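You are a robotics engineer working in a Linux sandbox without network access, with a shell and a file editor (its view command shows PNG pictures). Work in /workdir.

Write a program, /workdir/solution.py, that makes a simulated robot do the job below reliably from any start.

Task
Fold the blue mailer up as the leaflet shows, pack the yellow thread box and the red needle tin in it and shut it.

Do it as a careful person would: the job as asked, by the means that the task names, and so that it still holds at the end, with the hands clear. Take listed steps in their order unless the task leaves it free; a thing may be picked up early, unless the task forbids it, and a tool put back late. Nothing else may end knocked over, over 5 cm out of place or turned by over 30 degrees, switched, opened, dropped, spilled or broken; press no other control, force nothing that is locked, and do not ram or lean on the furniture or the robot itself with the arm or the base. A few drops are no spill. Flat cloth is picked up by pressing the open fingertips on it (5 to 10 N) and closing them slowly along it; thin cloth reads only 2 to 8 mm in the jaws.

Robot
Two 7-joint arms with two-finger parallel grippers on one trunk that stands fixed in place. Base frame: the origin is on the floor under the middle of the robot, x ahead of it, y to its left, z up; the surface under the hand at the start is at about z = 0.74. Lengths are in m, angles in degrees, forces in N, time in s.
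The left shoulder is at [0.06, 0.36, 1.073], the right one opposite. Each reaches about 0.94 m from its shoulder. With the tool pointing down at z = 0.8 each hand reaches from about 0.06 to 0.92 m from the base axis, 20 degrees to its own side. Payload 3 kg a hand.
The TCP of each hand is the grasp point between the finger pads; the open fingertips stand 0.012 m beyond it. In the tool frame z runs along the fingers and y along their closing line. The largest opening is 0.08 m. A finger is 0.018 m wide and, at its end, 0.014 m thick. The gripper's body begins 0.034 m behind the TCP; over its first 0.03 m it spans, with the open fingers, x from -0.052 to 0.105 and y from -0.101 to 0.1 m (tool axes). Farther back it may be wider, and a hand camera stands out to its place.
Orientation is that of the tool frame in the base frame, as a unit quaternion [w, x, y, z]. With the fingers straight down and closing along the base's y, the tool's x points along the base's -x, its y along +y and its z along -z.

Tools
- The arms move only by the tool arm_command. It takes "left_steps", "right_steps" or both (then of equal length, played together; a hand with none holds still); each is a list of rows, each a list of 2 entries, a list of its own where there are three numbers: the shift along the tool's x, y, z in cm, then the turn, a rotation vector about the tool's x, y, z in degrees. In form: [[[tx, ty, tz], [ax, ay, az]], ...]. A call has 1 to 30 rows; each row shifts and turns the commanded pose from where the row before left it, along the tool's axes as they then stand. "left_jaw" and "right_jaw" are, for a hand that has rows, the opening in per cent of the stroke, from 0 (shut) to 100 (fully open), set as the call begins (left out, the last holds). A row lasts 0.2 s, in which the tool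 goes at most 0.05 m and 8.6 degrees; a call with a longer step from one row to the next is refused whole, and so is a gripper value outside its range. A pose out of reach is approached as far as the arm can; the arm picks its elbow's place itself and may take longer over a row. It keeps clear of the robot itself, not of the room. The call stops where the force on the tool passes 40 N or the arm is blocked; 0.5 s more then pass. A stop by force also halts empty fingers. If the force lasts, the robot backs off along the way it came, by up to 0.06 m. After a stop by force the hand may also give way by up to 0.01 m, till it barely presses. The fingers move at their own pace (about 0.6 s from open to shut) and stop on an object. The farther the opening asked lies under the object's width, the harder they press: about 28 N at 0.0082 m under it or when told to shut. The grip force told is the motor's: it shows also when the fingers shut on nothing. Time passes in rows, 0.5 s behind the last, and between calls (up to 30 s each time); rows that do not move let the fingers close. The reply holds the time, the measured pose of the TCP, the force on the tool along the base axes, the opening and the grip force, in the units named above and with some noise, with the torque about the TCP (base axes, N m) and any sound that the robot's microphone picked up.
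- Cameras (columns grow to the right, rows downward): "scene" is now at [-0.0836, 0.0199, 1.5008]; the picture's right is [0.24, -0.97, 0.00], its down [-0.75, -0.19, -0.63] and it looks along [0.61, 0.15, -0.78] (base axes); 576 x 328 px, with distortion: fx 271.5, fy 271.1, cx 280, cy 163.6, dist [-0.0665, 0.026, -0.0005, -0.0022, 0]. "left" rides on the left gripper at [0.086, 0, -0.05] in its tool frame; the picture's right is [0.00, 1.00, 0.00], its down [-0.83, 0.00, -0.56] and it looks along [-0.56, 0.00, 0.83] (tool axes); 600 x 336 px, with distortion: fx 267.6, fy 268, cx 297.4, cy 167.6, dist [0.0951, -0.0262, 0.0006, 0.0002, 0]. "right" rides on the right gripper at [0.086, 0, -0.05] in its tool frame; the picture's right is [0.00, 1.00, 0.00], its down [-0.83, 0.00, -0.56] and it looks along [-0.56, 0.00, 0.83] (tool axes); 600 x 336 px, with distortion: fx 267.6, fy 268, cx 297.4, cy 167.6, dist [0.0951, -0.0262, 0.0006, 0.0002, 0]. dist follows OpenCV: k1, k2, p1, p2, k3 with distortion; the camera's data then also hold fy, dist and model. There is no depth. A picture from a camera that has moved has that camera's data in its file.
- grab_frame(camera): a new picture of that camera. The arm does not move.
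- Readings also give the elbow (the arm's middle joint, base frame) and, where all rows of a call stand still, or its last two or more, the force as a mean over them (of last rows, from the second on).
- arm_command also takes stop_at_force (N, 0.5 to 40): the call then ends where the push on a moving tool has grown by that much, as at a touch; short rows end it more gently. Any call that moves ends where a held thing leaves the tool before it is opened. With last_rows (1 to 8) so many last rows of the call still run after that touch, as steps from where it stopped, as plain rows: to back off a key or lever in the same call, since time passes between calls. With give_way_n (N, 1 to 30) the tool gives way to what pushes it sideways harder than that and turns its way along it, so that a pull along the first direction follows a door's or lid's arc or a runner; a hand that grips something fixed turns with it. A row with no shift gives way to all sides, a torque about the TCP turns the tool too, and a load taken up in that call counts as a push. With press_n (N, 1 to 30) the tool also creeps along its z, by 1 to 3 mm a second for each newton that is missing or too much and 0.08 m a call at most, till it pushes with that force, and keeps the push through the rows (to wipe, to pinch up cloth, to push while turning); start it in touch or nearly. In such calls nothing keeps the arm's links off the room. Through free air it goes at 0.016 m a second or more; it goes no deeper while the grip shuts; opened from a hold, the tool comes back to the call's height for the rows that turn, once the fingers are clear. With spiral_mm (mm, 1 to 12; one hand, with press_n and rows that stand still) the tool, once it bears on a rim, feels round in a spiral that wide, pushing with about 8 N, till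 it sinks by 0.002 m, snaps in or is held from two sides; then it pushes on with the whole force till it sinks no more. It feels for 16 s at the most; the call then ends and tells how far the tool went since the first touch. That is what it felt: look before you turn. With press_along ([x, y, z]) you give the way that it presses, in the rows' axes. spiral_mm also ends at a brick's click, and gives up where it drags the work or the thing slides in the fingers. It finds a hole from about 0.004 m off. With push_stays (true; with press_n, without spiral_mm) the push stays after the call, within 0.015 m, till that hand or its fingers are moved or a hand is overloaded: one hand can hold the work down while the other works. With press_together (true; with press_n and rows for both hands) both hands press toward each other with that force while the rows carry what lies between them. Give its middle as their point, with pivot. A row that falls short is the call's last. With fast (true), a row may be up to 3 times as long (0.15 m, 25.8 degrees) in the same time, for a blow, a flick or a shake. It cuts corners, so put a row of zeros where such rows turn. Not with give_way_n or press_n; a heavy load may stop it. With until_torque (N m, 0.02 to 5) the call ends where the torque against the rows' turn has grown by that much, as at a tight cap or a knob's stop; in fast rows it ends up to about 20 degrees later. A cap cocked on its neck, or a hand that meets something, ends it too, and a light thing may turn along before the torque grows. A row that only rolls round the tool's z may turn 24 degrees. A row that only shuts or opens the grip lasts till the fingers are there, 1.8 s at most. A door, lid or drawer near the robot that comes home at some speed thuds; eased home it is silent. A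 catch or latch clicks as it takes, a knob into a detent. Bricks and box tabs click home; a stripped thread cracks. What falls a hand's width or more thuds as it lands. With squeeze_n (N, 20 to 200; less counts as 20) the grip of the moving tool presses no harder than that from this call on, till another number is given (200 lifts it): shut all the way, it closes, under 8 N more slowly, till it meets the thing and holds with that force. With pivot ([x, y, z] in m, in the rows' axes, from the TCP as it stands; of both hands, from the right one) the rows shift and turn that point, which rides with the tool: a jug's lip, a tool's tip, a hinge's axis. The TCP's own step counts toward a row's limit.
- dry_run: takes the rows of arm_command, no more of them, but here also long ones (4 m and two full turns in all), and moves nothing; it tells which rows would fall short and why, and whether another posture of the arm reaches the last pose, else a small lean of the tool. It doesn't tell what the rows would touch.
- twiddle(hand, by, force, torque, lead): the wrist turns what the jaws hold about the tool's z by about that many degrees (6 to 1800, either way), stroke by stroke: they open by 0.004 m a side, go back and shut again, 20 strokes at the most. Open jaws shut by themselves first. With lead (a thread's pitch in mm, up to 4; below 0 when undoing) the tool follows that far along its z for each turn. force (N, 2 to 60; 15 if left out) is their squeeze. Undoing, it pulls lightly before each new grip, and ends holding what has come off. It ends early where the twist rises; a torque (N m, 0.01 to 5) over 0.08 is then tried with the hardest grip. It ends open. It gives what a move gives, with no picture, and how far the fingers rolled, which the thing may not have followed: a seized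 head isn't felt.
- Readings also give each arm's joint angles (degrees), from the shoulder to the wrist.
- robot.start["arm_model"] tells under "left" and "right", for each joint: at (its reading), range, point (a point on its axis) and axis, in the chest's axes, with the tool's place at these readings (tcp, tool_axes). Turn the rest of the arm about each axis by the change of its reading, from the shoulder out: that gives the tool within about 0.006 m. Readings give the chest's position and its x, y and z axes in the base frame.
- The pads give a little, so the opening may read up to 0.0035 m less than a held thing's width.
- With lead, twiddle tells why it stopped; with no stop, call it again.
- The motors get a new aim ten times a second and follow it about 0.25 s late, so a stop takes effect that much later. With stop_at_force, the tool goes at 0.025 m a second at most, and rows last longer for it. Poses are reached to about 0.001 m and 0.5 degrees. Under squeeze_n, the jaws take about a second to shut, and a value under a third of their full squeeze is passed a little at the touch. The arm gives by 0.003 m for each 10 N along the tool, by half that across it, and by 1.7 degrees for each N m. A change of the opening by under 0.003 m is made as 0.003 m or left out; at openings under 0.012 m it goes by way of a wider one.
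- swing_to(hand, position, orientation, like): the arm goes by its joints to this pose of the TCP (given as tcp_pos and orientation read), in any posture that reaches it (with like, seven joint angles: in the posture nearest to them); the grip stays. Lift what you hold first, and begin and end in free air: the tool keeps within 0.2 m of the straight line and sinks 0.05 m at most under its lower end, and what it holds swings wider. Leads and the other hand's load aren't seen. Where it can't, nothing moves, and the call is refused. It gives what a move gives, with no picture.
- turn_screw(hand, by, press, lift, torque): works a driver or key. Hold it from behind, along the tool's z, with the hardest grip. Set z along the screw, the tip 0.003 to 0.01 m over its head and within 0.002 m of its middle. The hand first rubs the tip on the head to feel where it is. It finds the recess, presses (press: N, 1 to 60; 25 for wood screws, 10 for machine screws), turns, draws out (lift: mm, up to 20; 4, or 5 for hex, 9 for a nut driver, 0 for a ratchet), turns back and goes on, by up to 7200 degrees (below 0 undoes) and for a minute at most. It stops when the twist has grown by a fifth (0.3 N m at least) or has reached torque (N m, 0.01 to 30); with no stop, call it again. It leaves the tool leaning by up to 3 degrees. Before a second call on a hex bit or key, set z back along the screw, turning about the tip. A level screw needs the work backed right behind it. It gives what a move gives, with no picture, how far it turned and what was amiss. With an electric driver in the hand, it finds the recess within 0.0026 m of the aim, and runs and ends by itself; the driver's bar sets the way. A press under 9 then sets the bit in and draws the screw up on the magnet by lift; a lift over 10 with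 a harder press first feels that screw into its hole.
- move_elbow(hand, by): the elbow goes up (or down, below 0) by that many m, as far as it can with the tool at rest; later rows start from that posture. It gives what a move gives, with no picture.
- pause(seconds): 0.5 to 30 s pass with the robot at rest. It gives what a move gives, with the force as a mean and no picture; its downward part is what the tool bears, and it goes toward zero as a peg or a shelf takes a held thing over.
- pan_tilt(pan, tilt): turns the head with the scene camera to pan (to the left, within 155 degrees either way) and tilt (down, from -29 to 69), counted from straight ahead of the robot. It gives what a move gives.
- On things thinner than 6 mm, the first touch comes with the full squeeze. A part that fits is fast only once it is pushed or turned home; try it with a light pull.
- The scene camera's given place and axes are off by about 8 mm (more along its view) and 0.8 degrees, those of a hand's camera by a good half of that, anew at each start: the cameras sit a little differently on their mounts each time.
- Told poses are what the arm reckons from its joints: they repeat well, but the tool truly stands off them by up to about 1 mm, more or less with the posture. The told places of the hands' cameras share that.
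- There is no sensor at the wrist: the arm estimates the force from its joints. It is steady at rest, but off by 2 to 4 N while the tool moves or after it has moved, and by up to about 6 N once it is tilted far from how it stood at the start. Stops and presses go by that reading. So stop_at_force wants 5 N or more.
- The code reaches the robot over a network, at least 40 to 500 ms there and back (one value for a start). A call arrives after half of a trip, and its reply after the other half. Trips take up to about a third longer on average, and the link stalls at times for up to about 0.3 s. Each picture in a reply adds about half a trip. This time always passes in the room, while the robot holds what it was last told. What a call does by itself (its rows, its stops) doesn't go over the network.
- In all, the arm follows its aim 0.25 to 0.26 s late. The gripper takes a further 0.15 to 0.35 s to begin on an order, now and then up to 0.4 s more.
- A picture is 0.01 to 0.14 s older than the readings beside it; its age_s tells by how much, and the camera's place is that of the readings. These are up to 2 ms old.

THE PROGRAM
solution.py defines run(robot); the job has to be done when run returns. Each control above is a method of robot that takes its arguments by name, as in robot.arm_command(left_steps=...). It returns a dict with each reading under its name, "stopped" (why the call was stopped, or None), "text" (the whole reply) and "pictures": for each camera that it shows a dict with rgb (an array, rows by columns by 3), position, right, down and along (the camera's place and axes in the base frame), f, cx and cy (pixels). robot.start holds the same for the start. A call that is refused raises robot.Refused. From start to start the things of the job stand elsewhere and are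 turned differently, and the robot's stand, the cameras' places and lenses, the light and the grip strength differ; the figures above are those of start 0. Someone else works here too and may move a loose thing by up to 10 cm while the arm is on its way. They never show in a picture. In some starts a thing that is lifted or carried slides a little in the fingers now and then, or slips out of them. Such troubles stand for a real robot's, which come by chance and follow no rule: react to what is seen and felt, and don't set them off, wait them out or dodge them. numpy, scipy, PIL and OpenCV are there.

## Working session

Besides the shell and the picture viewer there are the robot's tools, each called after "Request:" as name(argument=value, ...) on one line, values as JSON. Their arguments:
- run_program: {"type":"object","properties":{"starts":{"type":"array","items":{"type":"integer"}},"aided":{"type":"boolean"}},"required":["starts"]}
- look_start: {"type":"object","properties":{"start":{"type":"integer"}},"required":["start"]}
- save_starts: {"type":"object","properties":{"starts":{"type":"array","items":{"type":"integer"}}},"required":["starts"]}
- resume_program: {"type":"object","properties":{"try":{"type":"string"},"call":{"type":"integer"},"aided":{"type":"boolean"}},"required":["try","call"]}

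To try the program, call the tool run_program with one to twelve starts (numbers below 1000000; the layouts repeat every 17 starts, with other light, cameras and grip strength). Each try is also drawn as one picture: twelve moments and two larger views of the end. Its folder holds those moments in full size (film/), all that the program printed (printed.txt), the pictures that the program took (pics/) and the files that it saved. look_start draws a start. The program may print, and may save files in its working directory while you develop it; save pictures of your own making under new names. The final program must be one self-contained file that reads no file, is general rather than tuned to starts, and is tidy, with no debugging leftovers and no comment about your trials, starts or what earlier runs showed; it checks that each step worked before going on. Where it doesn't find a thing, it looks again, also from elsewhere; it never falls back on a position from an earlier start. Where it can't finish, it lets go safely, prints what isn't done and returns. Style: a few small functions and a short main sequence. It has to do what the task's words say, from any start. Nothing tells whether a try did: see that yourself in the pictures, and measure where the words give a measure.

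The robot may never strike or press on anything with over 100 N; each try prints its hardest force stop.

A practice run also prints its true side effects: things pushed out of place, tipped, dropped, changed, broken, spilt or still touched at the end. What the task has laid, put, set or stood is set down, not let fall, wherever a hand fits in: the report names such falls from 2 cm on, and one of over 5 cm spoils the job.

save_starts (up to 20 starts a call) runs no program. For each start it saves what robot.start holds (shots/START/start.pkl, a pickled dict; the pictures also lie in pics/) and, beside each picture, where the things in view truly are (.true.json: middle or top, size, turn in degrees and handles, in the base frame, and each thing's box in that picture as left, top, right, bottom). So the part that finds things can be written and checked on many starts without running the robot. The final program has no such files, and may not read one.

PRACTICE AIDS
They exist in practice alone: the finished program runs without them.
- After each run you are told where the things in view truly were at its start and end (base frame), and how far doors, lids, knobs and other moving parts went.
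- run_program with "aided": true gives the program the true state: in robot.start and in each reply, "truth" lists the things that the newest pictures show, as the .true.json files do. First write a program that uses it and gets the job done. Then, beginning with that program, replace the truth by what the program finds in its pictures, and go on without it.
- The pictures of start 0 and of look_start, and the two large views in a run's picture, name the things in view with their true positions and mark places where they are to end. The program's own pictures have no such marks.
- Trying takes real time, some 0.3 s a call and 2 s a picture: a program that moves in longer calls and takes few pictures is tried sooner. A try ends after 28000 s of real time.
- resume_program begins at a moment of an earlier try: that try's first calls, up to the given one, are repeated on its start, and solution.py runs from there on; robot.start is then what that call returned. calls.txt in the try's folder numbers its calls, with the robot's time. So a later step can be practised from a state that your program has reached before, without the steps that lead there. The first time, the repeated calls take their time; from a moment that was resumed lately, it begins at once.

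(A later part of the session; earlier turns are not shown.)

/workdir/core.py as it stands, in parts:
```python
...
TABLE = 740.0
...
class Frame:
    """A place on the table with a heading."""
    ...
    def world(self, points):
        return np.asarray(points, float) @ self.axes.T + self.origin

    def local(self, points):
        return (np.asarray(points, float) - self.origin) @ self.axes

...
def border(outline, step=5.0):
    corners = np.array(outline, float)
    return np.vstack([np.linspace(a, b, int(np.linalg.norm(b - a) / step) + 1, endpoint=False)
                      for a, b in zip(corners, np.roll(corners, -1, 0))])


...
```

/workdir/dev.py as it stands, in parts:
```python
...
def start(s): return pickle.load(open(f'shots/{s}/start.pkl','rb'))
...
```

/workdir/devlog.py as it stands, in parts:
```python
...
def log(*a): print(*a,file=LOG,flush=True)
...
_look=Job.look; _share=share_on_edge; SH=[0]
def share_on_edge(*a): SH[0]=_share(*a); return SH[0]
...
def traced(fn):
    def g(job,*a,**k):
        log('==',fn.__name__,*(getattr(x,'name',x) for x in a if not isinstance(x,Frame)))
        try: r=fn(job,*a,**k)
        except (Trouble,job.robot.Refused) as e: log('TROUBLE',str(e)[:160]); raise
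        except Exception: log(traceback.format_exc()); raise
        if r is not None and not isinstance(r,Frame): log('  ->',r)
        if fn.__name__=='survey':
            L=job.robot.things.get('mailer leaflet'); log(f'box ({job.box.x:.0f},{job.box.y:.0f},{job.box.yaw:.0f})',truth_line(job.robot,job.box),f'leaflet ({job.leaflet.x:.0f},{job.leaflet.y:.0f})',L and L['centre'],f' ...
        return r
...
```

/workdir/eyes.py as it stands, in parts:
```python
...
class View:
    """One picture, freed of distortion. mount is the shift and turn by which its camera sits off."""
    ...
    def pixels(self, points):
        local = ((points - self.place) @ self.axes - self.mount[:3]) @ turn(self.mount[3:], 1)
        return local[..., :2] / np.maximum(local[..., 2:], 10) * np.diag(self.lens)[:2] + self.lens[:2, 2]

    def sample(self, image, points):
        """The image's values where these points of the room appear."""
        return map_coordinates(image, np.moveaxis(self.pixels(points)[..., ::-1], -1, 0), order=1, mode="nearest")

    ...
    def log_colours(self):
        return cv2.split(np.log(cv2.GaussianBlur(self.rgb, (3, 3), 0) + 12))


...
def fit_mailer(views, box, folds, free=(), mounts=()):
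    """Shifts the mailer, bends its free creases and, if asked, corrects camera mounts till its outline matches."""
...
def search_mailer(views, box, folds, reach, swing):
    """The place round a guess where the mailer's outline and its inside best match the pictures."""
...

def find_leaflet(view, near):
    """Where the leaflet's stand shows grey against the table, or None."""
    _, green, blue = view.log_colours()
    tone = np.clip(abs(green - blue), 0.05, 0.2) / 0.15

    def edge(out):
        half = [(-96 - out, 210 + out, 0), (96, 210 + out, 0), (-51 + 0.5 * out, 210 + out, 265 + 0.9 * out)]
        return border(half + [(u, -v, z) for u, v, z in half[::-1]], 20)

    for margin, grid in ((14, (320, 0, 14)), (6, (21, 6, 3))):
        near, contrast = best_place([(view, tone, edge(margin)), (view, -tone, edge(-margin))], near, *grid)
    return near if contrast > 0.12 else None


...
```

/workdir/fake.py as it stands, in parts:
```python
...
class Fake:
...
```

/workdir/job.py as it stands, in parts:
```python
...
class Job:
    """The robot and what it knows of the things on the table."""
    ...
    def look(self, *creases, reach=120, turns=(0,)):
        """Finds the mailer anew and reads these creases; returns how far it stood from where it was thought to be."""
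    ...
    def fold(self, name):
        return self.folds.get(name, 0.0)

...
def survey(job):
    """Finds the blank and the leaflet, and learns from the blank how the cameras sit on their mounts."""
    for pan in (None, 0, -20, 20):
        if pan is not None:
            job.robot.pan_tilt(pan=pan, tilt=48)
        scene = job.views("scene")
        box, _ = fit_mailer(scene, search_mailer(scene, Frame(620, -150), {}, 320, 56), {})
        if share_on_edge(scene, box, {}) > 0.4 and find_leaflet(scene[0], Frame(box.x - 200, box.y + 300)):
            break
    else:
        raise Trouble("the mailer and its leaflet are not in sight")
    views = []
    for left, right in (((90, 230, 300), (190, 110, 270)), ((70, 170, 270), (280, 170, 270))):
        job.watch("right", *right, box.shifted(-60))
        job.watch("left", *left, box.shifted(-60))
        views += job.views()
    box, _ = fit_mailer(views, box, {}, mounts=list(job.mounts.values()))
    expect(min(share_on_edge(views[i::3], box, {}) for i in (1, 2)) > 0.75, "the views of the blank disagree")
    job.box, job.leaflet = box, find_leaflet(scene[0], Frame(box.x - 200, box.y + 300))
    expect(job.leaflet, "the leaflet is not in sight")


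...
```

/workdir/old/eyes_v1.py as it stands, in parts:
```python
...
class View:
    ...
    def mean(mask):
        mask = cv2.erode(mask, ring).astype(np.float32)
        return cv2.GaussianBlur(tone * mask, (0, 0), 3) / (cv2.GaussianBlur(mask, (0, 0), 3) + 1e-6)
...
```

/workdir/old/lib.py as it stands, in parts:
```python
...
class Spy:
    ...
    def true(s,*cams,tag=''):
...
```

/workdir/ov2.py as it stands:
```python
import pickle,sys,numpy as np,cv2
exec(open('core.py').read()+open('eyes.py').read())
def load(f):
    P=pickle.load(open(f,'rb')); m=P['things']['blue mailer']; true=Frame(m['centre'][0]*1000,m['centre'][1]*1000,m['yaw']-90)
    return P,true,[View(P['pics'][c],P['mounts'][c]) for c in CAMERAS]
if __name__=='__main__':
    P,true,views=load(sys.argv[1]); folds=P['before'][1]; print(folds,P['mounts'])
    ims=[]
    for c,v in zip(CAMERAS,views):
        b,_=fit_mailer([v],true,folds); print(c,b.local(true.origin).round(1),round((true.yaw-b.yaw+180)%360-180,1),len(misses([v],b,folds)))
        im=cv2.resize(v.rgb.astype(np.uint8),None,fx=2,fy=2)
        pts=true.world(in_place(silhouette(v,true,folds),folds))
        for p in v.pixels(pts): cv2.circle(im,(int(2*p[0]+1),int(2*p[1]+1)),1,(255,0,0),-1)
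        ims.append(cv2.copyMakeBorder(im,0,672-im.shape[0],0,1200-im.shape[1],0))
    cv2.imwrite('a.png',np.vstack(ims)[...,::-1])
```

```bash
cd /workdir && cat > vb2.py <<'E'
import glob,re,sys,collections
from multiprocessing import Pool
from ov2 import *
exec(open('job.py').read())
def looks(d):
    L=open(d+'/log.txt').read().split('\n'); out=[]; step=''
    for l in L:
        if l.startswith('=='): step=l[3:]
        m=re.match(r' *(\d+) LOOK',l)
        if m: out.append((step,int(m[1])))
    return out
def one(d):
    o=[]; cnt=collections.Counter()
    for step,n in looks(d):
        try: P,true,views=load(f'{d}/v{n:03d}_look.pkl')
        except KeyError: continue
        hs=[v.place[2]-TABLE for v in views]; cnt[step]+=1
        if min(hs)>LOW: continue
        r=[]
        for vs in (views,[v for v,h in zip(views,hs) if h>LOW]):
            job=Job.__new__(Job); job.box=Frame(*P['before'][0]); job.folds=dict(P['before'][1]); job.views=lambda:vs
            try: job.look(*P['creases'],**P['k'])
            except Trouble: r+=[99,99,99,0,0]; continue
            r+=[*job.box.local(true.origin)[:2],(true.yaw-job.box.yaw+180)%360-180,share_on_edge(vs,job.box,job.folds),job.fold(P['creases'][0]) if P['creases'] else 0]
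        o.append(((step,cnt[step],str(P['creases'])),hs[1:],r))
    return o
LOW=float(sys.argv[1])
if __name__=='__main__':
    D=sorted(glob.glob('runs/086_start*')+glob.glob('runs/080_start*'))
    with Pool(2) as p: R=sum(p.map(one,D),[])
    np.set_printoptions(precision=1,suppress=True,linewidth=200)
    G=collections.defaultdict(list)
    for k,h,r in R: G[k].append(h+r)
    for k,v in G.items():
        v=np.array(v)
        if len(v)<4: continue
        f=lambda a:f"rms{np.sqrt((a[:,:3]**2).mean(0))} max{abs(a[:,:3]).max(0)} sh {a[:,3].min():.2f} fold {a[:,4].min():.0f}..{a[:,4].max():.0f}"
        print(k,len(v),v[:,:2].mean(0).round(),'\n    all',f(v[:,2:7]),'\n    hi ',f(v[:,7:]))
E
time python vb2.py 175
```

```text
('take_front_wall', 1, '()') 24 [122. 318.] 
    all rms[1.2 1.5 0.4] max[2.5 3.  0.7] sh 0.81 fold 0..0 
    hi  rms[1.2 1.4 0.4] max[2.4 2.8 0.7] sh 0.88 fold 0..0
('take_front_wall', 2, '()') 24 [ 28. 319.] 
    all rms[1.2 1.3 0.4] max[3.1 2.6 0.8] sh 0.70 fold 0..0 
    hi  rms[1.2 1.4 0.4] max[3.1 2.8 0.8] sh 0.74 fold 0..0
('take_front_wall', 3, '()') 24 [122.  95.] 
    all rms[2.3 1.8 0.5] max[5.4 3.8 1.1] sh 0.62 fold 0..0 
    hi  rms[1.1 1.5 0.3] max[2.4 3.1 0.5] sh 0.60 fold 0..0
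('overfold_front', 1, '()') 24 [130. 302.] 
    all rms[1.2 1.5 0.3] max[2.6 3.5 0.8] sh 0.81 fold 0..0 
    hi  rms[1.2 1.4 0.3] max[2.8 3.3 0.8] sh 0.91 fold 0..0
('overfold_front', 2, '()') 24 [ 35. 302.] 
    all rms[1.2 1.4 0.3] max[2.2 3.6 0.9] sh 0.79 fold 0..0 
    hi  rms[1.2 1.4 0.3] max[2.1 3.4 0.8] sh 0.85 fold 0..0
('overfold_front', 3, "('front', 'back')") 24 [ 71. 303.] 
    all rms[1.3 1.4 0.4] max[2.7 3.3 0.8] sh 0.68 fold 83..87 
    hi  rms[1.1 1.4 0.4] max[2.5 3.1 0.9] sh 0.76 fold 83..85
('hold_front -1', 1, '()') 24 [114. 303.] 
    all rms[1.2 1.4 0.4] max[2.8 3.2 0.8] sh 0.79 fold 0..0 
    hi  rms[1.2 1.4 0.4] max[2.6 3.1 0.9] sh 0.77 fold 0..0
('hold_front -1', 2, "('back',)") 24 [ 54. 303.] 
    all rms[1.3 1.3 0.4] max[3.4 2.7 1. ] sh 0.71 fold 66..69 
    hi  rms[1.1 1.3 0.4] max[3.1 2.6 0.9] sh 0.72 fold 66..69
('raise_flap -1', 1, "(('outer', -1),)") 24 [ 55. 157.] 
    all rms[1.1 2.2 0.6] max[2.7 5.9 1.2] sh 0.77 fold 46..46 
    hi  rms[1.1 1.4 0.6] max[2.7 3.2 1.4] sh 0.80 fold 46..46
('hold_front 1', 1, '()') 24 [119. 323.] 
    all rms[1.4 2.1 0.3] max[3.9 4.7 0.8] sh 0.69 fold 0..0 
    hi  rms[1.9 1.5 0.4] max[4.4 3.6 0.9] sh 0.77 fold 0..0
('hold_front 1', 2, "('back',)") 24 [ 59. 323.] 
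    all rms[2.1 2.1 0.6] max[4.8 5.5 1.1] sh 0.63 fold 88..90 
    hi  rms[2.  1.5 0.5] max[4.7 3.2 1.1] sh 0.64 fold 88..89
('raise_flap 1', 1, "(('outer', 1),)") 24 [ 59. 157.] 
    all rms[1.4 3.4 0.9] max[3.3 8.2 1.8] sh 0.56 fold 12..46 
    hi  rms[1.4 7.6 1.3] max[ 2.8 36.3  5.3] sh 0.50 fold 42..46
('seek thread box', 1, '()') 12 [148. 323.] 
    all rms[1.8 1.1 0.7] max[3.4 2.1 1.3] sh 0.50 fold 0..0 
    hi  rms[1.3 1.  0.8] max[2.6 1.8 1.2] sh 0.62 fold 0..0
('seek needle tin', 1, '()') 12 [148. 328.] 
    all rms[1.8 1.3 0.5] max[3.6 1.9 1.4] sh 0.57 fold 0..0 
    hi  rms[1.2 1.1 0.7] max[2.6 2.2 1.2] sh 0.71 fold 0..0
('hold_rim left -1', 1, '()') 23 [141. 326.] 
    all rms[1.4 1.3 0.8] max[2.5 2.4 1.5] sh 0.65 fold 0..0 
    hi  rms[1.5 1.3 0.8] max[3.1 2.9 1.5] sh 0.69 fold 0..0
('hold_rim left -1', 2, "(('wing', 1),)") 23 [92. 93.] 
    all rms[1.7 1.8 0.9] max[4.7 4.1 1.7] sh 0.58 fold 78..89 
    hi  rms[1.2 2.1 0.9] max[3.2 4.1 2. ] sh 0.55 fold 78..96
('hold_rim right 1', 1, '()') 23 [196. 126.] 
    all rms[1.6 1.1 0.5] max[2.6 2.8 1. ] sh 0.65 fold 0..0 
    hi  rms[1.4 1.4 0.6] max[3.7 3.3 1.4] sh 0.65 fold 0..0
('hold_rim right 1', 2, "(('wing', -1),)") 23 [92. 77.] 
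    all rms[1.7 1.1 0.7] max[4.  2.3 1.9] sh 0.47 fold 78..89 
    hi  rms[1.6 2.3 1.3] max[3.6 5.6 2.4] sh 0.43 fold 78..96
('back_up', 1, '()') 23 [107. 407.] 
    all rms[1.3 1.2 0.5] max[2.8 2.2 1. ] sh 0.69 fold 0..0 
    hi  rms[1.2 1.1 0.5] max[2.6 2.4 1.1] sh 0.75 fold 0..0
('bring_near', 1, '()') 12 [283. 155.] 
    all rms[1.2 1.2 0.3] max[2.1 2.5 0.7] sh 0.83 fold 0..0 
    hi  rms[1.2 1.4 0.3] max[2.4 2.8 0.6] sh 0.81 fold 0..0
('make_room thread box', 1, '()') 11 [ 92. 325.] 
    all rms[1.5 1.5 0.7] max[2.9 2.6 1.3] sh 0.81 fold 0..0 
    hi  rms[1.4 1.5 0.7] max[2.6 2.9 1.4] sh 0.83 fold 0..0
('make_room needle tin', 1, '()') 11 [ 94. 325.] 
    all rms[1.3 1.6 0.7] max[2.4 3.  1.3] sh 0.75 fold 0..0 
    hi  rms[1.2 1.6 0.7] max[2.  3.3 1.4] sh 0.77 fold 0..0
real	3m7.973s
user	6m2.904s
sys	0m5.225s
```

```bash
cd /workdir && for s in 212 213 214 217 219 221 222; do echo s$s; grep -A3 -E '== fold_ear' runs/086_start$s/log.txt | head -20 | awk 'NR%5==4' | cut -c1-80; done; sed -i 's/for vs in (views,\[v for v,h in zip(views,hs) if h>LOW\]):/for vs in (views,views[::2]):/; s/if min(hs)>LOW: continue/if hs[1]>LOW*hs[2] or not step.startswith(("raise_flap","hold_rim","back_up")): continue/' vb2.py; python vb2.py 0.45
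```

```text
s212
 93  214s R 87.1,-75.3,19.7 f-0,-2,-1 g79.8  
 97  226s R -9.5,-75.8,19.7 f2,-2,2 g67.5  
156  363s R 88.0,76.7,18.4 f-4,2,-2 g80.1  
160  376s R -4.7,75.9,17.9 f0,-0,-1 g55.6  
s213
106  213s R 86.9,-75.4,19.4 f-1,-2,0 g79.9  
110  224s R -9.8,-76.3,20.1 f0,-4,0 g68.8  
169  352s R 88.1,76.5,18.9 f-0,1,-2 g79.9  
173  364s R -5.0,75.4,18.0 f5,3,1 g56.9  
s214
 93  204s R 86.9,-75.7,18.8 f0,-2,-2 g80.0  
 97  217s R -9.7,-76.5,19.6 f4,-3,1 g68.8  
156  348s R 88.9,77.0,17.9 f-6,3,0 g80.0  
160  360s R -3.7,77.0,17.4 f-0,3,-1 g56.7  
s217
 93  194s R 86.6,-75.9,19.7 f-1,-1,2 g79.8  
 97  206s R -9.8,-76.0,20.3 f-1,-0,4 g68.6  
157  334s R 89.8,77.2,18.6 f-1,-2,2 g80.1  
161  346s R -2.9,76.7,17.7 f5,-1,2 g56.7  
s219
 93  198s R 86.7,-77.5,19.2 f1,-4,2 g80.1  
 97  210s R -9.7,-78.6,19.0 f4,-7,5 g68.7  
156  339s R 87.9,76.7,18.0 f-5,3,4 g80.1  
160  350s R -4.6,76.5,17.3 f-1,2,2 g56.7  
s221
 93  213s R 87.4,-75.1,18.2 f-3,1,-1 g79.6  
 97  225s R -9.5,-76.3,19.0 f-2,-1,0 g68.3  
156  363s R 88.8,78.7,19.4 f-0,-1,0 g80.0  
160  375s R -3.5,78.8,19.1 f4,0,-1 g56.6  
s222
106  220s R 86.6,-75.9,18.9 f1,-1,-2 g80.0  
110  231s R -9.6,-76.9,19.4 f4,-5,-2 g68.8  
169  363s R 88.0,76.2,18.7 f-5,3,-4 g80.0  
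173  375s R -5.1,76.7,17.9 f0,3,-3 g56.8  
('raise_flap -1', 1, "(('outer', -1),)") 24 [ 55. 157.] 
    all rms[1.1 2.2 0.6] max[2.7 5.9 1.2] sh 0.77 fold 46..46 
    hi  rms[1.1 2.1 0.7] max[2.9 5.6 1.7] sh 0.78 fold 46..46
('raise_flap 1', 1, "(('outer', 1),)") 24 [ 59. 157.] 
    all rms[1.4 3.4 0.9] max[3.3 8.2 1.8] sh 0.56 fold 12..46 
    hi  rms[ 1.5 10.5  1.7] max[ 3.1 38.8  5.9] sh 0.46 fold 46..46
('hold_rim left -1', 1, '()') 23 [141. 326.] 
    all rms[1.4 1.3 0.8] max[2.5 2.4 1.5] sh 0.65 fold 0..0 
    hi  rms[1.5 1.3 0.8] max[3.1 2.9 1.5] sh 0.69 fold 0..0
('back_up', 1, '()') 23 [107. 407.] 
    all rms[1.3 1.2 0.5] max[2.8 2.2 1. ] sh 0.69 fold 0..0 
    hi  rms[1.2 1.1 0.5] max[2.6 2.4 1.1] sh 0.75 fold 0..0
```

```bash
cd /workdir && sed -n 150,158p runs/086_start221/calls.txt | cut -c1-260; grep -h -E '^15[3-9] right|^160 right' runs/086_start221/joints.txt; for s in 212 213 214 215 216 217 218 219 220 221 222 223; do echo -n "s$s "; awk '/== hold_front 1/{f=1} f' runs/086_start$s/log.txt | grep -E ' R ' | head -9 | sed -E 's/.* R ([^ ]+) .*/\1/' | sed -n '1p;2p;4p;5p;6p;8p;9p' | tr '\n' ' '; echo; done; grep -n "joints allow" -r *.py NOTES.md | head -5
```

```text
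150 343.9 s grab_frame
151 344.4 s grab_frame
152 344.8 s grab_frame
153 352.3 s arm_command
154 354.4 s arm_command
155 361.2 s arm_command
156 362.8 s arm_command
157 364.8 s arm_command
158 366.8 s arm_command
153 right 34.1 35.7 -40.2 133.4 86.8 80.2 18.5
154 right 37.9 37.2 -35.6 133.4 94.0 76.7 18.6
155 right 39.1 41.8 -30.9 123.9 98.5 73.5 24.6
156 right 39.1 41.8 -30.9 123.9 98.5 73.5 24.6
157 right 32.0 44.3 -37.0 121.2 90.5 81.8 23.0
158 right 27.1 54.8 -32.7 98.0 91.7 81.5 35.7
159 right 34.1 51.1 -30.8 105.7 96.1 76.3 33.5
160 right 34.1 51.1 -30.8 105.7 96.1 76.3 33.5
s212 129.9,195.8,49.4 134.6,138.0,27.0 88.0,76.7,18.4 68.5,175.2,27.2 -44.7,140.0,26.8 -4.7,75.9,17.9 13.5,174.0,27.1 
s213 130.3,195.5,50.6 134.4,138.0,27.9 88.1,76.5,18.9 68.5,174.6,27.8 -45.1,139.4,26.8 -5.0,75.4,18.0 13.5,174.3,27.8 
s214 131.6,195.9,49.7 136.0,137.9,28.1 88.9,77.0,17.9 70.2,175.8,28.1 -43.7,140.7,26.7 -3.7,77.0,17.4 14.3,175.6,27.6 
s215 130.3,195.0,50.8 134.8,137.6,27.9 88.1,76.5,18.8 69.7,175.5,28.2 -44.6,140.6,27.3 -4.5,76.9,18.0 14.3,175.4,27.4 
s216 131.2,195.5,49.7 135.9,137.8,27.5 89.0,76.2,18.0 70.1,175.8,27.2 -43.8,141.2,26.6 -3.7,77.3,17.7 15.1,175.2,27.1 
s217 131.8,195.5,49.6 136.4,138.0,28.0 89.8,77.2,18.6 70.5,175.7,27.3 -43.9,141.1,26.5 -2.9,76.7,17.7 15.5,175.9,27.2 
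s218 130.5,195.7,48.5 135.9,138.3,27.1 88.8,76.3,18.2 69.1,175.4,27.1 -44.0,140.0,26.8 -3.5,75.9,17.8 14.7,175.3,27.1 
s219 130.3,195.0,49.4 134.9,137.6,27.1 87.9,76.7,18.0 69.2,175.4,27.3 -44.3,139.9,26.3 -4.6,76.5,17.3 13.9,175.2,27.1 
s220 129.8,195.2,51.3 134.8,137.8,28.5 87.8,75.9,18.6 68.3,174.9,28.8 -45.1,140.0,27.6 -5.1,75.9,18.3 13.4,175.0,28.1 
s221 131.4,196.5,49.9 135.3,139.3,29.0 88.8,78.7,19.4 69.7,177.0,28.6 -43.6,142.2,28.0 -3.5,78.8,19.1 15.4,176.8,28.7 
s222 130.7,194.8,50.7 135.1,137.2,28.9 88.0,76.2,18.7 69.1,174.4,28.2 -44.4,139.9,26.8 -5.1,76.7,17.9 14.0,175.0,27.8 
s223 130.4,196.0,49.8 135.6,137.5,27.3 87.9,77.0,19.1 69.4,175.4,27.1 -44.0,140.8,27.0 -3.7,76.7,18.4 14.5,175.3,27.0 
devlog.py:27:                ex=[l[:150] for l in r['text'].split('\n') if l.split(':')[0] not in r and 'joints allow' not in l and l.strip() and not l.startswith('truth')]
solution.py:1282:                ex=[l[:150] for l in r['text'].split('\n') if l.split(':')[0] not in r and 'joints allow' not in l and l.strip() and not l.startswith('truth')]
```

```bash
cd /workdir && awk '/== pack thread/{f=1} f' runs/086_start214/log.txt | cut -c1-170 | sed -n 1,32p; echo; head -22 runs/086_start218/log.txt | cut -c1-170; grep -h '^box' runs/0{77,80,86}_start*/log.txt | sed -E 's/.*leaflet \(([0-9-]+),([0-9-]+)\) \[([0-9.]+), ([0-9.]+).*/\1 \2 \3 \4/' | awk '{printf "(%d,%d) ", $1-1000*$3, $2-1000*$4}'
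```

```text
== pack thread box
== pick_up thread box
== seek thread box
200  441s L 62.5,-281.5,220.3 f1,-1,-1 g79.7  
201 ITEM thread box (574,150,81) true [ 0.9  2.  14. ] dyaw -0
201 ITEM needle tin (658,147,88) true [-5.  -3.7 13. ] dyaw 0
202  443s L 61.7,-250.8,103.3 f1,-1,-1 g79.7  
203 ITEM thread box (574,150,82) true [ 0.7  2.  14. ] dyaw -1
203 ITEM needle tin (661,146,89) true [-4.  -1.1 13. ] dyaw -1
== make_room thread box
  -> False
204  445s L 61.5,-251.0,103.7 f0,-0,-2 g63.9  
205  451s L 61.7,-252.3,6.0 f3,-0,-1 g63.9  
206  453s L 61.7,-252.0,7.3 f2,0,-1 g45.6  STOP row 5 (left hand): passed its limit at 45 N 
TROUBLE stopped in row 5 (left hand): the force on the tool passed its limit at 45 N (the readings are from after the stop); the commanded pose is now the measured one
TROUBLE stopped in row 5 (left hand): the force on the tool passed its limit at 45 N (the readings are from after the stop); the commanded pose is now the measured one
== start_over
== let_go
== put_back
207  455s L 60.9,-252.1,8.0 f2,-0,-1 g55.5  
208  457s L 60.6,-256.0,67.8 f0,-0,-2 g55.5  
209  459s L 60.4,-255.8,260.1 f1,-1,-2 g55.5  
210  461s R 48.1,216.4,259.4 f-1,1,-1 g59.5  
211  463s R 47.8,216.7,319.8 f-2,0,-1 g59.5  
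212  464s R 48.0,216.5,319.7 f-2,0,-1 g59.5  
213  465s move_elbow L 60.5,-255.6,259.8 f1,-1,-2 g55.5 j3 43  
214  467s L -7.1,-223.7,299.5 f1,-0,-1 g55.5  
215  468s R 29.3,218.4,279.9 f-1,2,-1 g59.5  
216  469s move_elbow R 29.6,218.5,280.1 f-1,2,-1 g59.5 j3 -34  
219 LOOK (634,-102,180) moved 0.7 share 0.97 cpu 2.6 lid=0 | true [1.9 1.  1. ] dyaw 0.1 fe+=90 be-=90 be+=90 O-=90 T-=89 I-=91 O+=90 T+=90 I+=89
== pack thread box
== pick_up thread box

== survey
  2    3s R 474.1,-136.5,269.5 f2,-0,-1 g80.0  
  3    6s L 583.5,112.4,300.3 f1,0,-0 g80.0  
  7   12s R 612.8,-284.8,269.7 f1,-1,1 g80.0  
  8   13s L 641.8,42.1,270.0 f0,-0,-1 g80.0  
box (654,-115,6) true [0.5 0.4 1. ] dyaw 0.1  leaflet (308,154) [0.367, 0.279, 0.873] share 0.98
== find_items
== seek thread box
 12   21s L -69.5,357.8,220.0 f1,-2,-1 g80.0  
 13 ITEM thread box None None
 13 ITEM needle tin None None
 14   25s L -112.3,331.9,220.2 f0,-1,-1 g80.0  
 15 ITEM thread box (638,322,3) true [-3.4 -0.3 14. ] dyaw 0
 15 ITEM needle tin (621,407,11) true [ 5.7  4.5 13. ] dyaw -1
== seek needle tin
 16   30s L 8.0,390.0,219.9 f1,-1,-1 g80.0  
 17 ITEM thread box (637,320,3) true [-1.7  2.6 14. ] dyaw 0
 17 ITEM needle tin None None
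 18   34s L -112.3,332.4,219.6 f2,-1,-1 g80.0  
 19 ITEM thread box (639,322,3) true [-3.6 -0.3 14. ] dyaw 0
 19 ITEM needle tin (622,406,10) true [ 5.3  4.7 13. ] dyaw 0
== raise_walls
(1,-8) (2,1) (0,0) (2,1) (2,0) (0,0) (1,-1) (-1,1) (3,-1) (4,-3) (2,-1) (0,-3) (2,2) (5,-1) (2,0) (2,3) (2,-2) (2,3) (2,-2) (0,-6) (2,3) (1,0) (-2,-5) (4,0) (-2,2) (-1,-5) (0,-1) (-3,-6) (-59,-125) (-2,2) (2,2) (0,-3) (0,-3) (2,4) 
```

View /workdir/runs/086_start218/pics/001_scene.png

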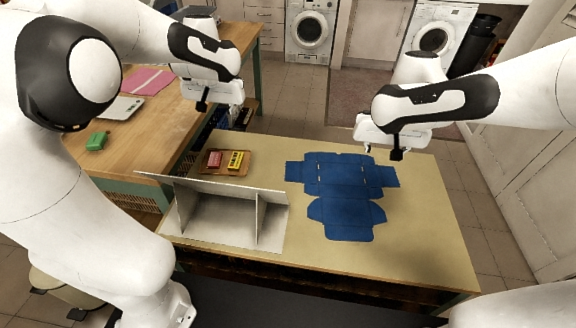

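```bash
cd /workdir && cat > vl.py <<'E'
import json,glob,re,sys
from ov2 import *
def pic(f):
    p=json.load(open(f[:-3]+'json')); p['rgb']=cv2.imread(f)[...,::-1]; return p
if __name__=='__main__':
    d='runs/086_start218'; P=pickle.load(open(sorted(glob.glob(d+'/v*look.pkl'))[0],'rb'))
    v=View(pic(d+'/pics/001_scene.png'),P['mounts']['scene']); print(P['mounts']['scene'])
    _, green, blue = v.log_colours(); tone = np.clip(abs(green - blue), 0.05, 0.2) / 0.15
    def edge(out):
        half = [(-96 - out, 210 + out, 0), (96, 210 + out, 0), (-51 + 0.5 * out, 210 + out, 265 + 0.9 * out)]
        return border(half + [(u, -v, z) for u, v, z in half[::-1]], 20)
    im=cv2.cvtColor(cv2.resize((tone*190).astype(np.uint8),None,fx=2,fy=2),cv2.COLOR_GRAY2BGR)
    for c,f in (((0,0,255),Frame(367,279)),((255,0,0),Frame(308,154))):
        print([ (v.sample(tone,f.world(edge(m))).mean()-v.sample(tone,f.world(edge(-m))).mean()).round(2) for m in (14,6)])
        for p in v.pixels(f.world(edge(0))): cv2.circle(im,(int(2*p[0]+1),int(2*p[1]+1)),2,c,-1)
    print(np.round((green-blue)[[200,220,215,250,160],[210,230,275,380,300]],2))
    cv2.imwrite('a.png',im)
E
python vl.py
```

```text
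[-0.41294691 -0.02630753 -7.20548117  0.43940136  0.17067164 -0.22169275]
[np.float32(0.21), np.float32(0.19)]
[np.float32(0.21), np.float32(0.21)]
[0.21 0.17 0.19 0.37 0.19]
```

View /workdir/a.png

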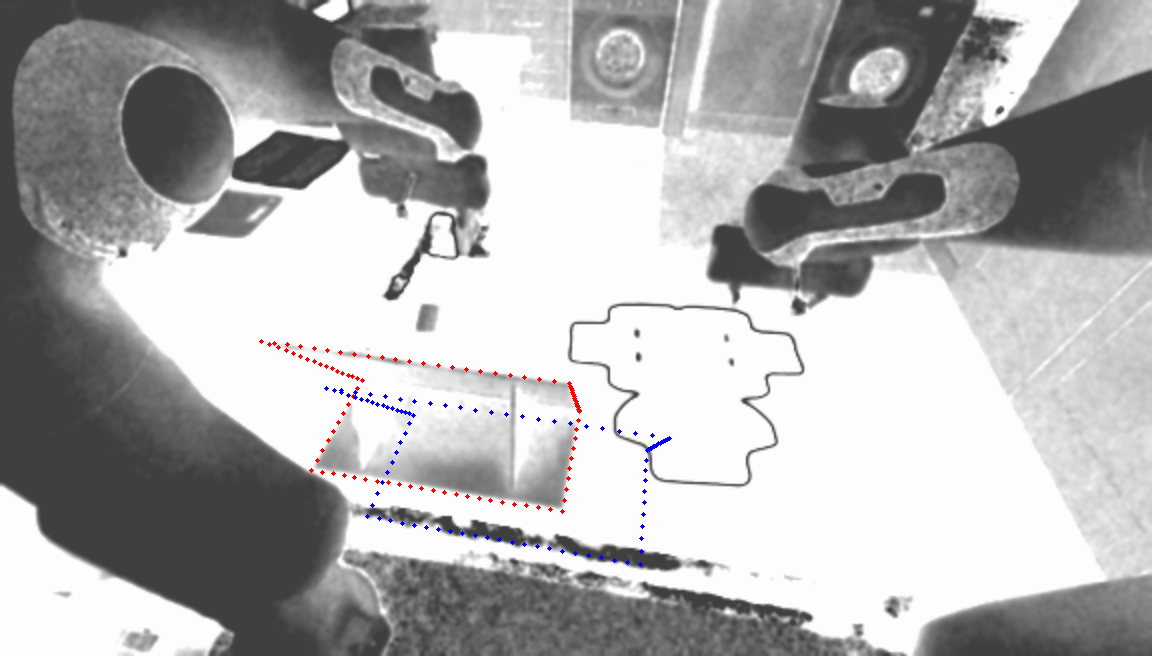

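Request:
save_starts(starts=[218,1001,1002,1003,1004,1005,1006,1007,1008,1009,1010,1011,1012,1013,1014,1015,1016,1017,1018,1019])

```text
shots/218: start.pkl, pics/000_scene.true.json, pics/000_right.true.json, pics/000_left.true.json
shots/1001: start.pkl, pics/000_scene.true.json, pics/000_right.true.json, pics/000_left.true.json
shots/1002: start.pkl, pics/000_scene.true.json, pics/000_right.true.json, pics/000_left.true.json
shots/1003: start.pkl, pics/000_scene.true.json, pics/000_right.true.json, pics/000_left.true.json
shots/1004: start.pkl, pics/000_scene.true.json, pics/000_right.true.json, pics/000_left.true.json
shots/1005: start.pkl, pics/000_scene.true.json, pics/000_right.true.json, pics/000_left.true.json
shots/1006: start.pkl, pics/000_scene.true.json, pics/000_right.true.json, pics/000_left.true.json
shots/1007: start.pkl, pics/000_scene.true.json, pics/000_right.true.json, pics/000_left.true.json
shots/1008: start.pkl, pics/000_scene.true.json, pics/000_right.true.json, pics/000_left.true.json
shots/1009: start.pkl, pics/000_scene.true.json, pics/000_right.true.json, pics/000_left.true.json
shots/1010: start.pkl, pics/000_scene.true.json, pics/000_right.true.json, pics/000_left.true.json
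shots/1011: start.pkl, pics/000_scene.true.json, pics/000_right.true.json, pics/000_left.true.json
shots/1012: start.pkl, pics/000_scene.true.json, pics/000_right.true.json, pics/000_left.true.json
shots/1013: start.pkl, pics/000_scene.true.json, pics/000_right.true.json, pics/000_left.true.json
shots/1014: start.pkl, pics/000_scene.true.json, pics/000_right.true.json, pics/000_left.true.json
shots/1015: start.pkl, pics/000_scene.true.json, pics/000_right.true.json, pics/000_left.true.json
shots/1016: start.pkl, pics/000_scene.true.json, pics/000_right.true.json, pics/000_left.true.json
shots/1017: start.pkl, pics/000_scene.true.json, pics/000_right.true.json, pics/000_left.true.json
shots/1018: start.pkl, pics/000_scene.true.json, pics/000_right.true.json, pics/000_left.true.json
shots/1019: start.pkl, pics/000_scene.true.json, pics/000_right.true.json, pics/000_left.true.json
```

```bash
cd /workdir && ls shots | wc -l; ls shots | tr '\n' ' '; ls shots/218 shots/218/pics; grep -ln "find_leaflet" vt*.py
```

```text
57
0 1 10 1001 1002 1003 1004 1005 1006 1007 1008 1009 1010 1011 1012 1013 1014 1015 1016 1017 1018 1019 11 12 13 14 15 16 17 18 19 2 20 21 218 22 23 24 25 26 27 28 29 3 30 31 32 33 34 35 36 4 5 6 7 8 9 shots/218:
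pics
start.pkl

shots/218/pics:
000_left.json
000_left.png
000_left.true.json
000_right.json
000_right.png
000_right.true.json
000_scene.json
000_scene.png
000_scene.true.json
vt10.py
vt6.py
vt9.py
```

```bash
cd /workdir && cat > vl2.py <<'E'
from vl import *
from multiprocessing import Pool
def truth():
    T={}
    for d in glob.glob('shots/*'):
        t=json.load(open(d+'/pics/000_scene.true.json')); t=t if isinstance(t,list) else t['things']
        t={x['name']:x for x in t}; n=int(d[6:])
        if n<17: T[n]=(np.array(t['mailer leaflet']['centre'][:2])*1000,np.array(t['blue mailer']['centre'][:2])*1000)
    return T
T=truth()
def cases():
    C={}
    for f in glob.glob('runs/*_start*/pics/000_scene.png'): C[int(re.search(r'start(\d+)',f)[1])]=f
    for f in glob.glob('shots/*/pics/000_scene.png'): C[int(f.split('/')[1])]=f
    return sorted(C.items())
def edge(out):
    half = [(-96 - out, 210 + out, 0), (96, 210 + out, 0), (-51 + 0.5 * out, 210 + out, 265 + 0.9 * out)]
    return border(half + [(u, -v, z) for u, v, z in half[::-1]], 20)
def stats(c):
    n,f=c; L,B=T[n%17]; v=View(pic(f),np.zeros(6)); r,g,b=v.log_colours(); L=Frame(*L); B=Frame(*B)
    ring=B.world([(u,w,0) for u in range(-300,151,30) for w in (-280,-260,260,280)])
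    ins=L.world([(u,w,0) for u in range(-80,-30,10) for w in range(-180,181,20)])
    return n,[np.median(v.sample(x,p)) for p in (ring,ins) for x in (g-b,r-g)]
if __name__=='__main__':
    C=cases(); print(len(C))
    with Pool(2) as p: R=p.map(stats,C)
    R.sort(key=lambda r:(r[0]%17,r[0]))
    for k in range(17):
        a=np.array([r[1] for r in R if r[0]%17==k]); d=a[:,0]-a[:,2]
        print(k,len(a),'table g-b %.2f..%.2f r-g %.2f..%.2f | leaflet g-b %.2f..%.2f r-g %.2f..%.2f'%tuple(x for c in a.T for x in (c.min(),c.max())),'diff %.2f..%.2f'%(d.min(),d.max()))
E
python vl2.py
```

```text
Traceback (most recent call last):
  File "/workdir/vl2.py", line 10, in <module>
    T=truth()
  File "/workdir/vl2.py", line 8, in truth
    if n<17: T[n]=(np.array(t['mailer leaflet']['centre'][:2])*1000,np.array(t['blue mailer']['centre'][:2])*1000)
                            ~^^^^^^^^^^^^^^^^^^
KeyError: 'mailer leaflet'
```

```bash
cd /workdir && python - <<'E'
s=open('vl2.py').read()
a=s.index('def truth'); b=s.index('T=truth()')
s=s[:a]+'''def truth():
    T={}; import fake
    for n in range(17):
        f=fake.Fake(n); T[n]=(1000*np.array(f.L[0][:2]),1000*np.array(f.T['blue mailer']['centre'][:2]))
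    return T
'''+s[b:]
open('vl2.py','w').write(s)
E
python vl2.py
```

```text
102
0 8 table g-b 0.19..0.32 r-g 0.03..0.14 | leaflet g-b 0.01..0.09 r-g -0.02..0.06 diff 0.17..0.26
1 7 table g-b 0.24..0.32 r-g 0.07..0.15 | leaflet g-b -0.00..0.11 r-g -0.03..0.07 diff 0.20..0.26
2 7 table g-b 0.22..0.37 r-g 0.06..0.18 | leaflet g-b -0.01..0.10 r-g -0.01..0.09 diff 0.22..0.27
3 6 table g-b 0.22..0.32 r-g 0.08..0.15 | leaflet g-b -0.00..0.07 r-g -0.00..0.03 diff 0.21..0.29
4 6 table g-b 0.17..0.37 r-g 0.06..0.16 | leaflet g-b -0.01..0.13 r-g 0.01..0.07 diff 0.18..0.26
5 6 table g-b 0.21..0.33 r-g 0.09..0.13 | leaflet g-b 0.02..0.11 r-g 0.03..0.07 diff 0.19..0.22
6 6 table g-b 0.18..0.32 r-g 0.08..0.13 | leaflet g-b 0.01..0.08 r-g 0.00..0.05 diff 0.16..0.25
7 5 table g-b 0.14..0.31 r-g 0.05..0.17 | leaflet g-b -0.01..0.04 r-g -0.01..0.05 diff 0.15..0.27
8 5 table g-b 0.17..0.34 r-g 0.03..0.16 | leaflet g-b 0.00..0.07 r-g -0.04..0.03 diff 0.17..0.30
9 5 table g-b 0.20..0.33 r-g 0.09..0.18 | leaflet g-b -0.05..0.13 r-g 0.02..0.09 diff 0.19..0.26
10 5 table g-b 0.23..0.32 r-g 0.07..0.15 | leaflet g-b 0.02..0.08 r-g 0.01..0.06 diff 0.20..0.24
11 5 table g-b 0.16..0.28 r-g 0.05..0.11 | leaflet g-b -0.02..0.07 r-g -0.00..0.04 diff 0.16..0.25
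12 5 table g-b 0.22..0.29 r-g 0.06..0.10 | leaflet g-b -0.02..0.05 r-g -0.02..0.05 diff 0.18..0.26
13 6 table g-b 0.23..0.30 r-g 0.05..0.12 | leaflet g-b 0.01..0.09 r-g -0.01..0.06 diff 0.19..0.23
14 6 table g-b 0.18..0.35 r-g 0.04..0.19 | leaflet g-b -0.01..0.13 r-g -0.01..0.11 diff 0.19..0.24
15 7 table g-b 0.20..0.34 r-g 0.05..0.14 | leaflet g-b 0.00..0.08 r-g -0.01..0.06 diff 0.17..0.27
16 7 table g-b 0.20..0.29 r-g 0.02..0.08 | leaflet g-b -0.02..0.07 r-g -0.02..0.01 diff 0.18..0.27
```

```bash
cd /workdir && cp eyes.py old/eyes_086.py && cp job.py old/job_086.py && cp core.py old/core_086.py && python - <<'E'
s=open('eyes.py').read()
old=s[s.index('def find_leaflet'):s.index('    def edge(out):')]
new='''def find_leaflet(view, box):
    """Where the leaflet's stand shows grey against the yellowish table round the blank, or None."""
    _, green, blue = view.log_colours()
    table = np.median(view.sample(green - blue, box.world([(u, v, 0) for u in range(-300, 151, 30) for v in (-260, 260)])))
    tone, near = np.clip(abs(green - blue - table + 0.21), 0.05, 0.19) / 0.14, Frame(box.x - 200, box.y + 300)

'''
s=s.replace(old,new); open('eyes.py','w').write(s)
s=open('job.py').read()
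s=s.replace("find_leaflet(scene[0], Frame(box.x - 200, box.y + 300))","find_leaflet(scene[0], box)"); open('job.py','w').write(s)
E
cat > vl3.py <<'E'
from vl2 import *
import ov2
O={}; exec(open('core.py').read()+open('old/eyes_086.py').read(),O)
def one(c):
    n,f=c; L,B=T[n%17]; v=View(pic(f),np.zeros(6)); out=[n]
    box,_=fit_mailer([v],search_mailer([v],Frame(620,-150),{},320,56),{})
    for G,arg in ((O,Frame(box.x-200,box.y+300)),(vars(ov2),box)):
        bp=G['best_place']; S=[]
        def spy(*a): r=bp(*a); S.append(r[1]); return r
        G['best_place']=spy; p=G['find_leaflet'](v,arg); G['best_place']=bp
        out+=[*((p.x-L[0],p.y-L[1]) if p else (999,999)),*S]
    return out+[box.x-B[0],box.y-B[1],share_on_edge([v],box,{})]
if __name__=='__main__':
    with Pool(2) as p: R=np.array(p.map(one,cases()))
    np.set_printoptions(precision=2,suppress=True,linewidth=200)
    for a in (R[:,1:5],R[:,5:9]): print('max err',np.sort(np.hypot(a[:,0],a[:,1]))[-6:],'coarse',np.sort(a[:,2])[:6],'fine',np.sort(a[:,3])[:6])
    print(np.sort(np.hypot(R[:,9],R[:,10]))[-5:],np.sort(R[:,11])[:5])
    print(R[np.argsort(-np.hypot(R[:,5],R[:,6]))[:5]])
E
time python vl3.py
```

```text
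max err [24.15 25.13 25.74 26.25 34.48 37.44] coarse [0.26 0.34 0.39 0.4  0.41 0.41] fine [0.25 0.27 0.36 0.37 0.37 0.38]
max err [23.81 24.15 25.3  31.5  35.14 38.44] coarse [0.32 0.33 0.39 0.42 0.45 0.48] fine [0.27 0.3  0.37 0.39 0.41 0.42]
[27.16 28.47 28.72 31.14 42.54] [0.66 0.69 0.7  0.74 0.76]
[[  9.   -37.15   4.66   0.53   0.55 -38.15   4.66   0.62   0.61 -28.15   5.66   0.87]
 [ 25.    -3.49  -0.71   0.66   0.63 -34.49  -6.71   0.39   0.37  -7.49  -3.71   1.  ]
 [107.    -4.5   34.18   0.65   0.58  -4.5   31.18   0.73   0.66  -5.5   42.18   0.99]
 [105.     9.27  19.49   0.75   0.63   6.27 -24.51   0.33   0.27   2.27  23.49   0.99]
 [ 17.    18.98 -14.94   0.68   0.64  18.98 -14.94   0.68   0.64  18.98 -16.94   0.84]]
real	0m46.656s
user	1m24.134s
sys	0m7.382s
```

```bash
cd /workdir && cat > vl4.py <<'E'
from vl2 import *
C=dict(cases()); ims=[]
for n in map(int,sys.argv[1:]):
    L,B=T[n%17]; v=View(pic(C[n]),np.zeros(6)); box,_=fit_mailer([v],search_mailer([v],Frame(620,-150),{},320,56),{})
    r,g,b=v.log_colours(); table = np.median(v.sample(g - b, box.world([(u, w, 0) for u in range(-300, 151, 30) for w in (-260, 260)])))
    print(n,table,stats((n,C[n]))[1])
    tone=np.clip((g-b-table+0.35)/0.45,0,1)
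    ims.append(np.hstack([v.rgb[...,::-1],np.dstack([tone*255]*3)]).astype(np.uint8))
cv2.imwrite('a.png',np.vstack(ims))
E
python vl4.py 25 105 218
```

```text
25 0.3389035 [np.float32(0.33816493), np.float32(0.16341692), np.float32(0.0402787), np.float32(0.029552251)]
105 0.33223993 [np.float32(0.32162058), np.float32(0.122278094), np.float32(0.033957165), np.float32(0.001791363)]
218 0.35029864 [np.float32(0.35418436), np.float32(0.12119943), np.float32(0.13274617), np.float32(0.05179183)]
```

View /workdir/a.png

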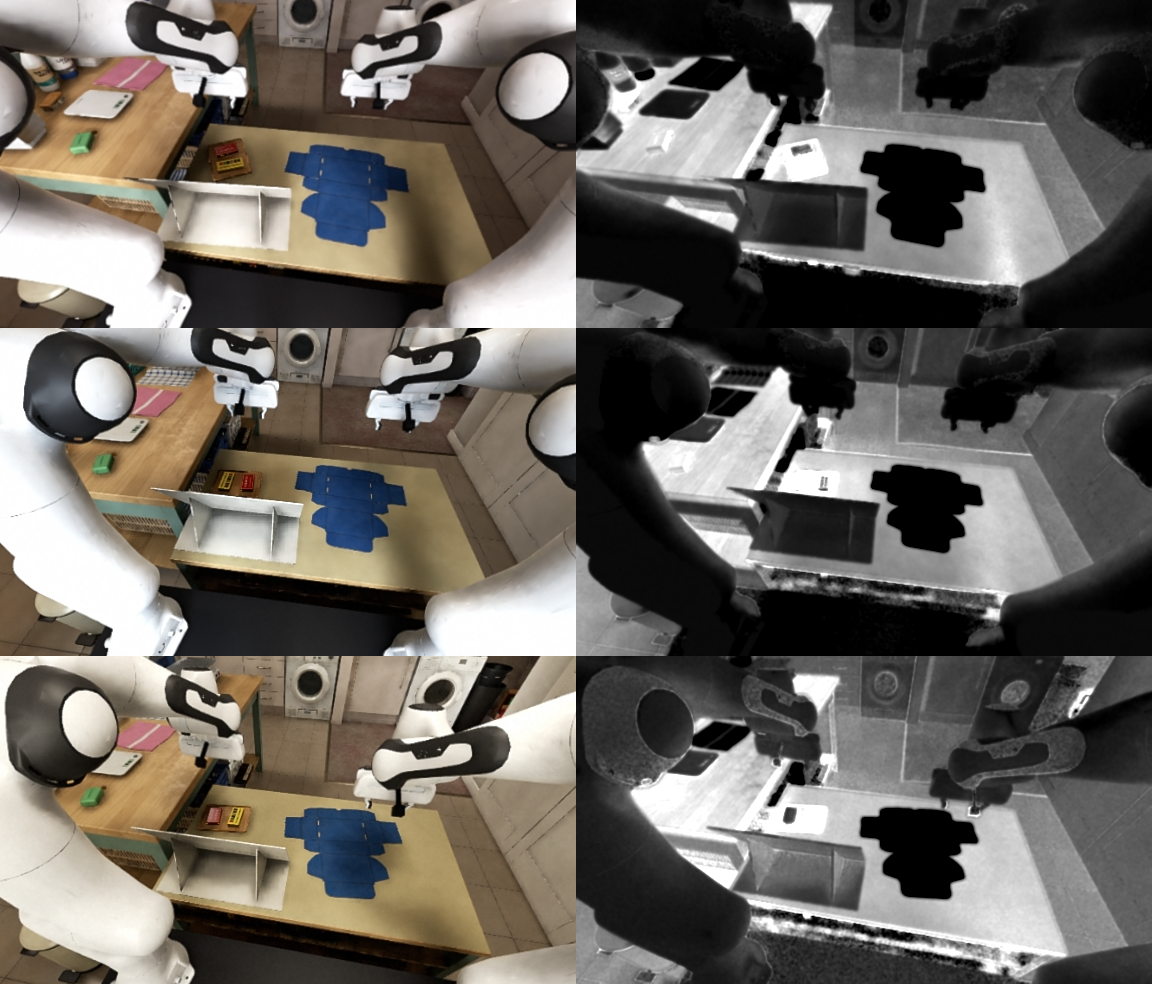

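```bash
cd /workdir && python - <<'E'
s=open('eyes.py').read()
s=s.replace("tone, near = np.clip(abs(green - blue - table + 0.21), 0.05, 0.19) / 0.14, Frame(box.x - 200, box.y + 300)",
"tone, near = np.interp(green - blue - table, (-0.5, -0.38, -0.17, -0.03), (1, 0, 0, 1)), Frame(box.x - 200, box.y + 300)")
open('eyes.py','w').write(s)
s=open('vl3.py').read()
s=s.replace("np.hypot(a[:,0],a[:,1])","np.hypot(a[:,0]-R[:,9],a[:,1]-R[:,10])").replace("np.hypot(R[:,5],R[:,6])","np.hypot(R[:,5]-R[:,9],R[:,6]-R[:,10])")
open('vl3.py','w').write(s)
E
python vl3.py
```

```text
max err [12.81 15.26 17.46 19.1  19.42 21.38] coarse [0.26 0.34 0.39 0.4  0.41 0.41] fine [0.25 0.27 0.36 0.37 0.37 0.38]
max err [14.04 14.76 16.28 16.55 19.03 21.02] coarse [0.39 0.48 0.48 0.52 0.52 0.53] fine [0.38 0.44 0.44 0.44 0.44 0.45]
[27.16 28.47 28.72 31.14 42.54] [0.66 0.69 0.7  0.74 0.76]
[[  26.    -13.48    5.21    0.74    0.62  -13.48    2.21    0.63    0.51    7.52    1.21    1.  ]
 [1012.    -20.59   -1.27    0.81    0.7   -20.59   -4.27    0.84    0.78   -1.59   -3.27    1.  ]
 [ 123.     22.02    1.28    0.82    0.69   16.02    4.28    0.68    0.55   31.02   -2.72    0.85]
 [  28.     -6.64   -4.32    0.45    0.48   -9.64   -3.32    0.67    0.61  -25.64   -0.32    0.66]
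 [ 222.      2.91   -3.37    0.64    0.58    2.91   -6.37    0.8     0.66    9.91  -19.37    0.97]]
```

```bash
cd /workdir && cat > vb3.py <<'E'
import sys; sys.argv=['',0]
from vb2 import *
E=collections.defaultdict(list)
for d in sorted(glob.glob('runs/086_start*')+glob.glob('runs/080_start*')):
    L=looks(d); seen=set()
    for (s0,n0),(step,n) in zip(L,L[1:]):
        if step.startswith('raise_flap') and step not in seen:
            seen.add(step)
            P=pickle.load(open(f'{d}/v{n:03d}_look.pkl','rb')); Q=pickle.load(open(f'{d}/v{n0:03d}_look.pkl','rb'))
            f=lambda P:(lambda m:Frame(m['centre'][0]*1000,m['centre'][1]*1000,m['yaw']-90))(P['things']['blue mailer'])
            a,b=f(Q),f(P); E[step].append([*a.local(b.origin)[:2],(b.yaw-a.yaw+180)%360-180])
for k,v in E.items(): v=np.array(v); print(k,'true shift mean',v.mean(0).round(1),'std',v.std(0).round(1),'max',abs(v).max(0).round(1))
E
python vb3.py
```

```text
raise_flap -1 true shift mean [ 0.5  0.1 -0. ] std [1.2 0.9 0.7] max [3. 2. 1.]
raise_flap 1 true shift mean [-2.   0.2 -0.3] std [1.5 0.8 0.7] max [5. 2. 1.]
```

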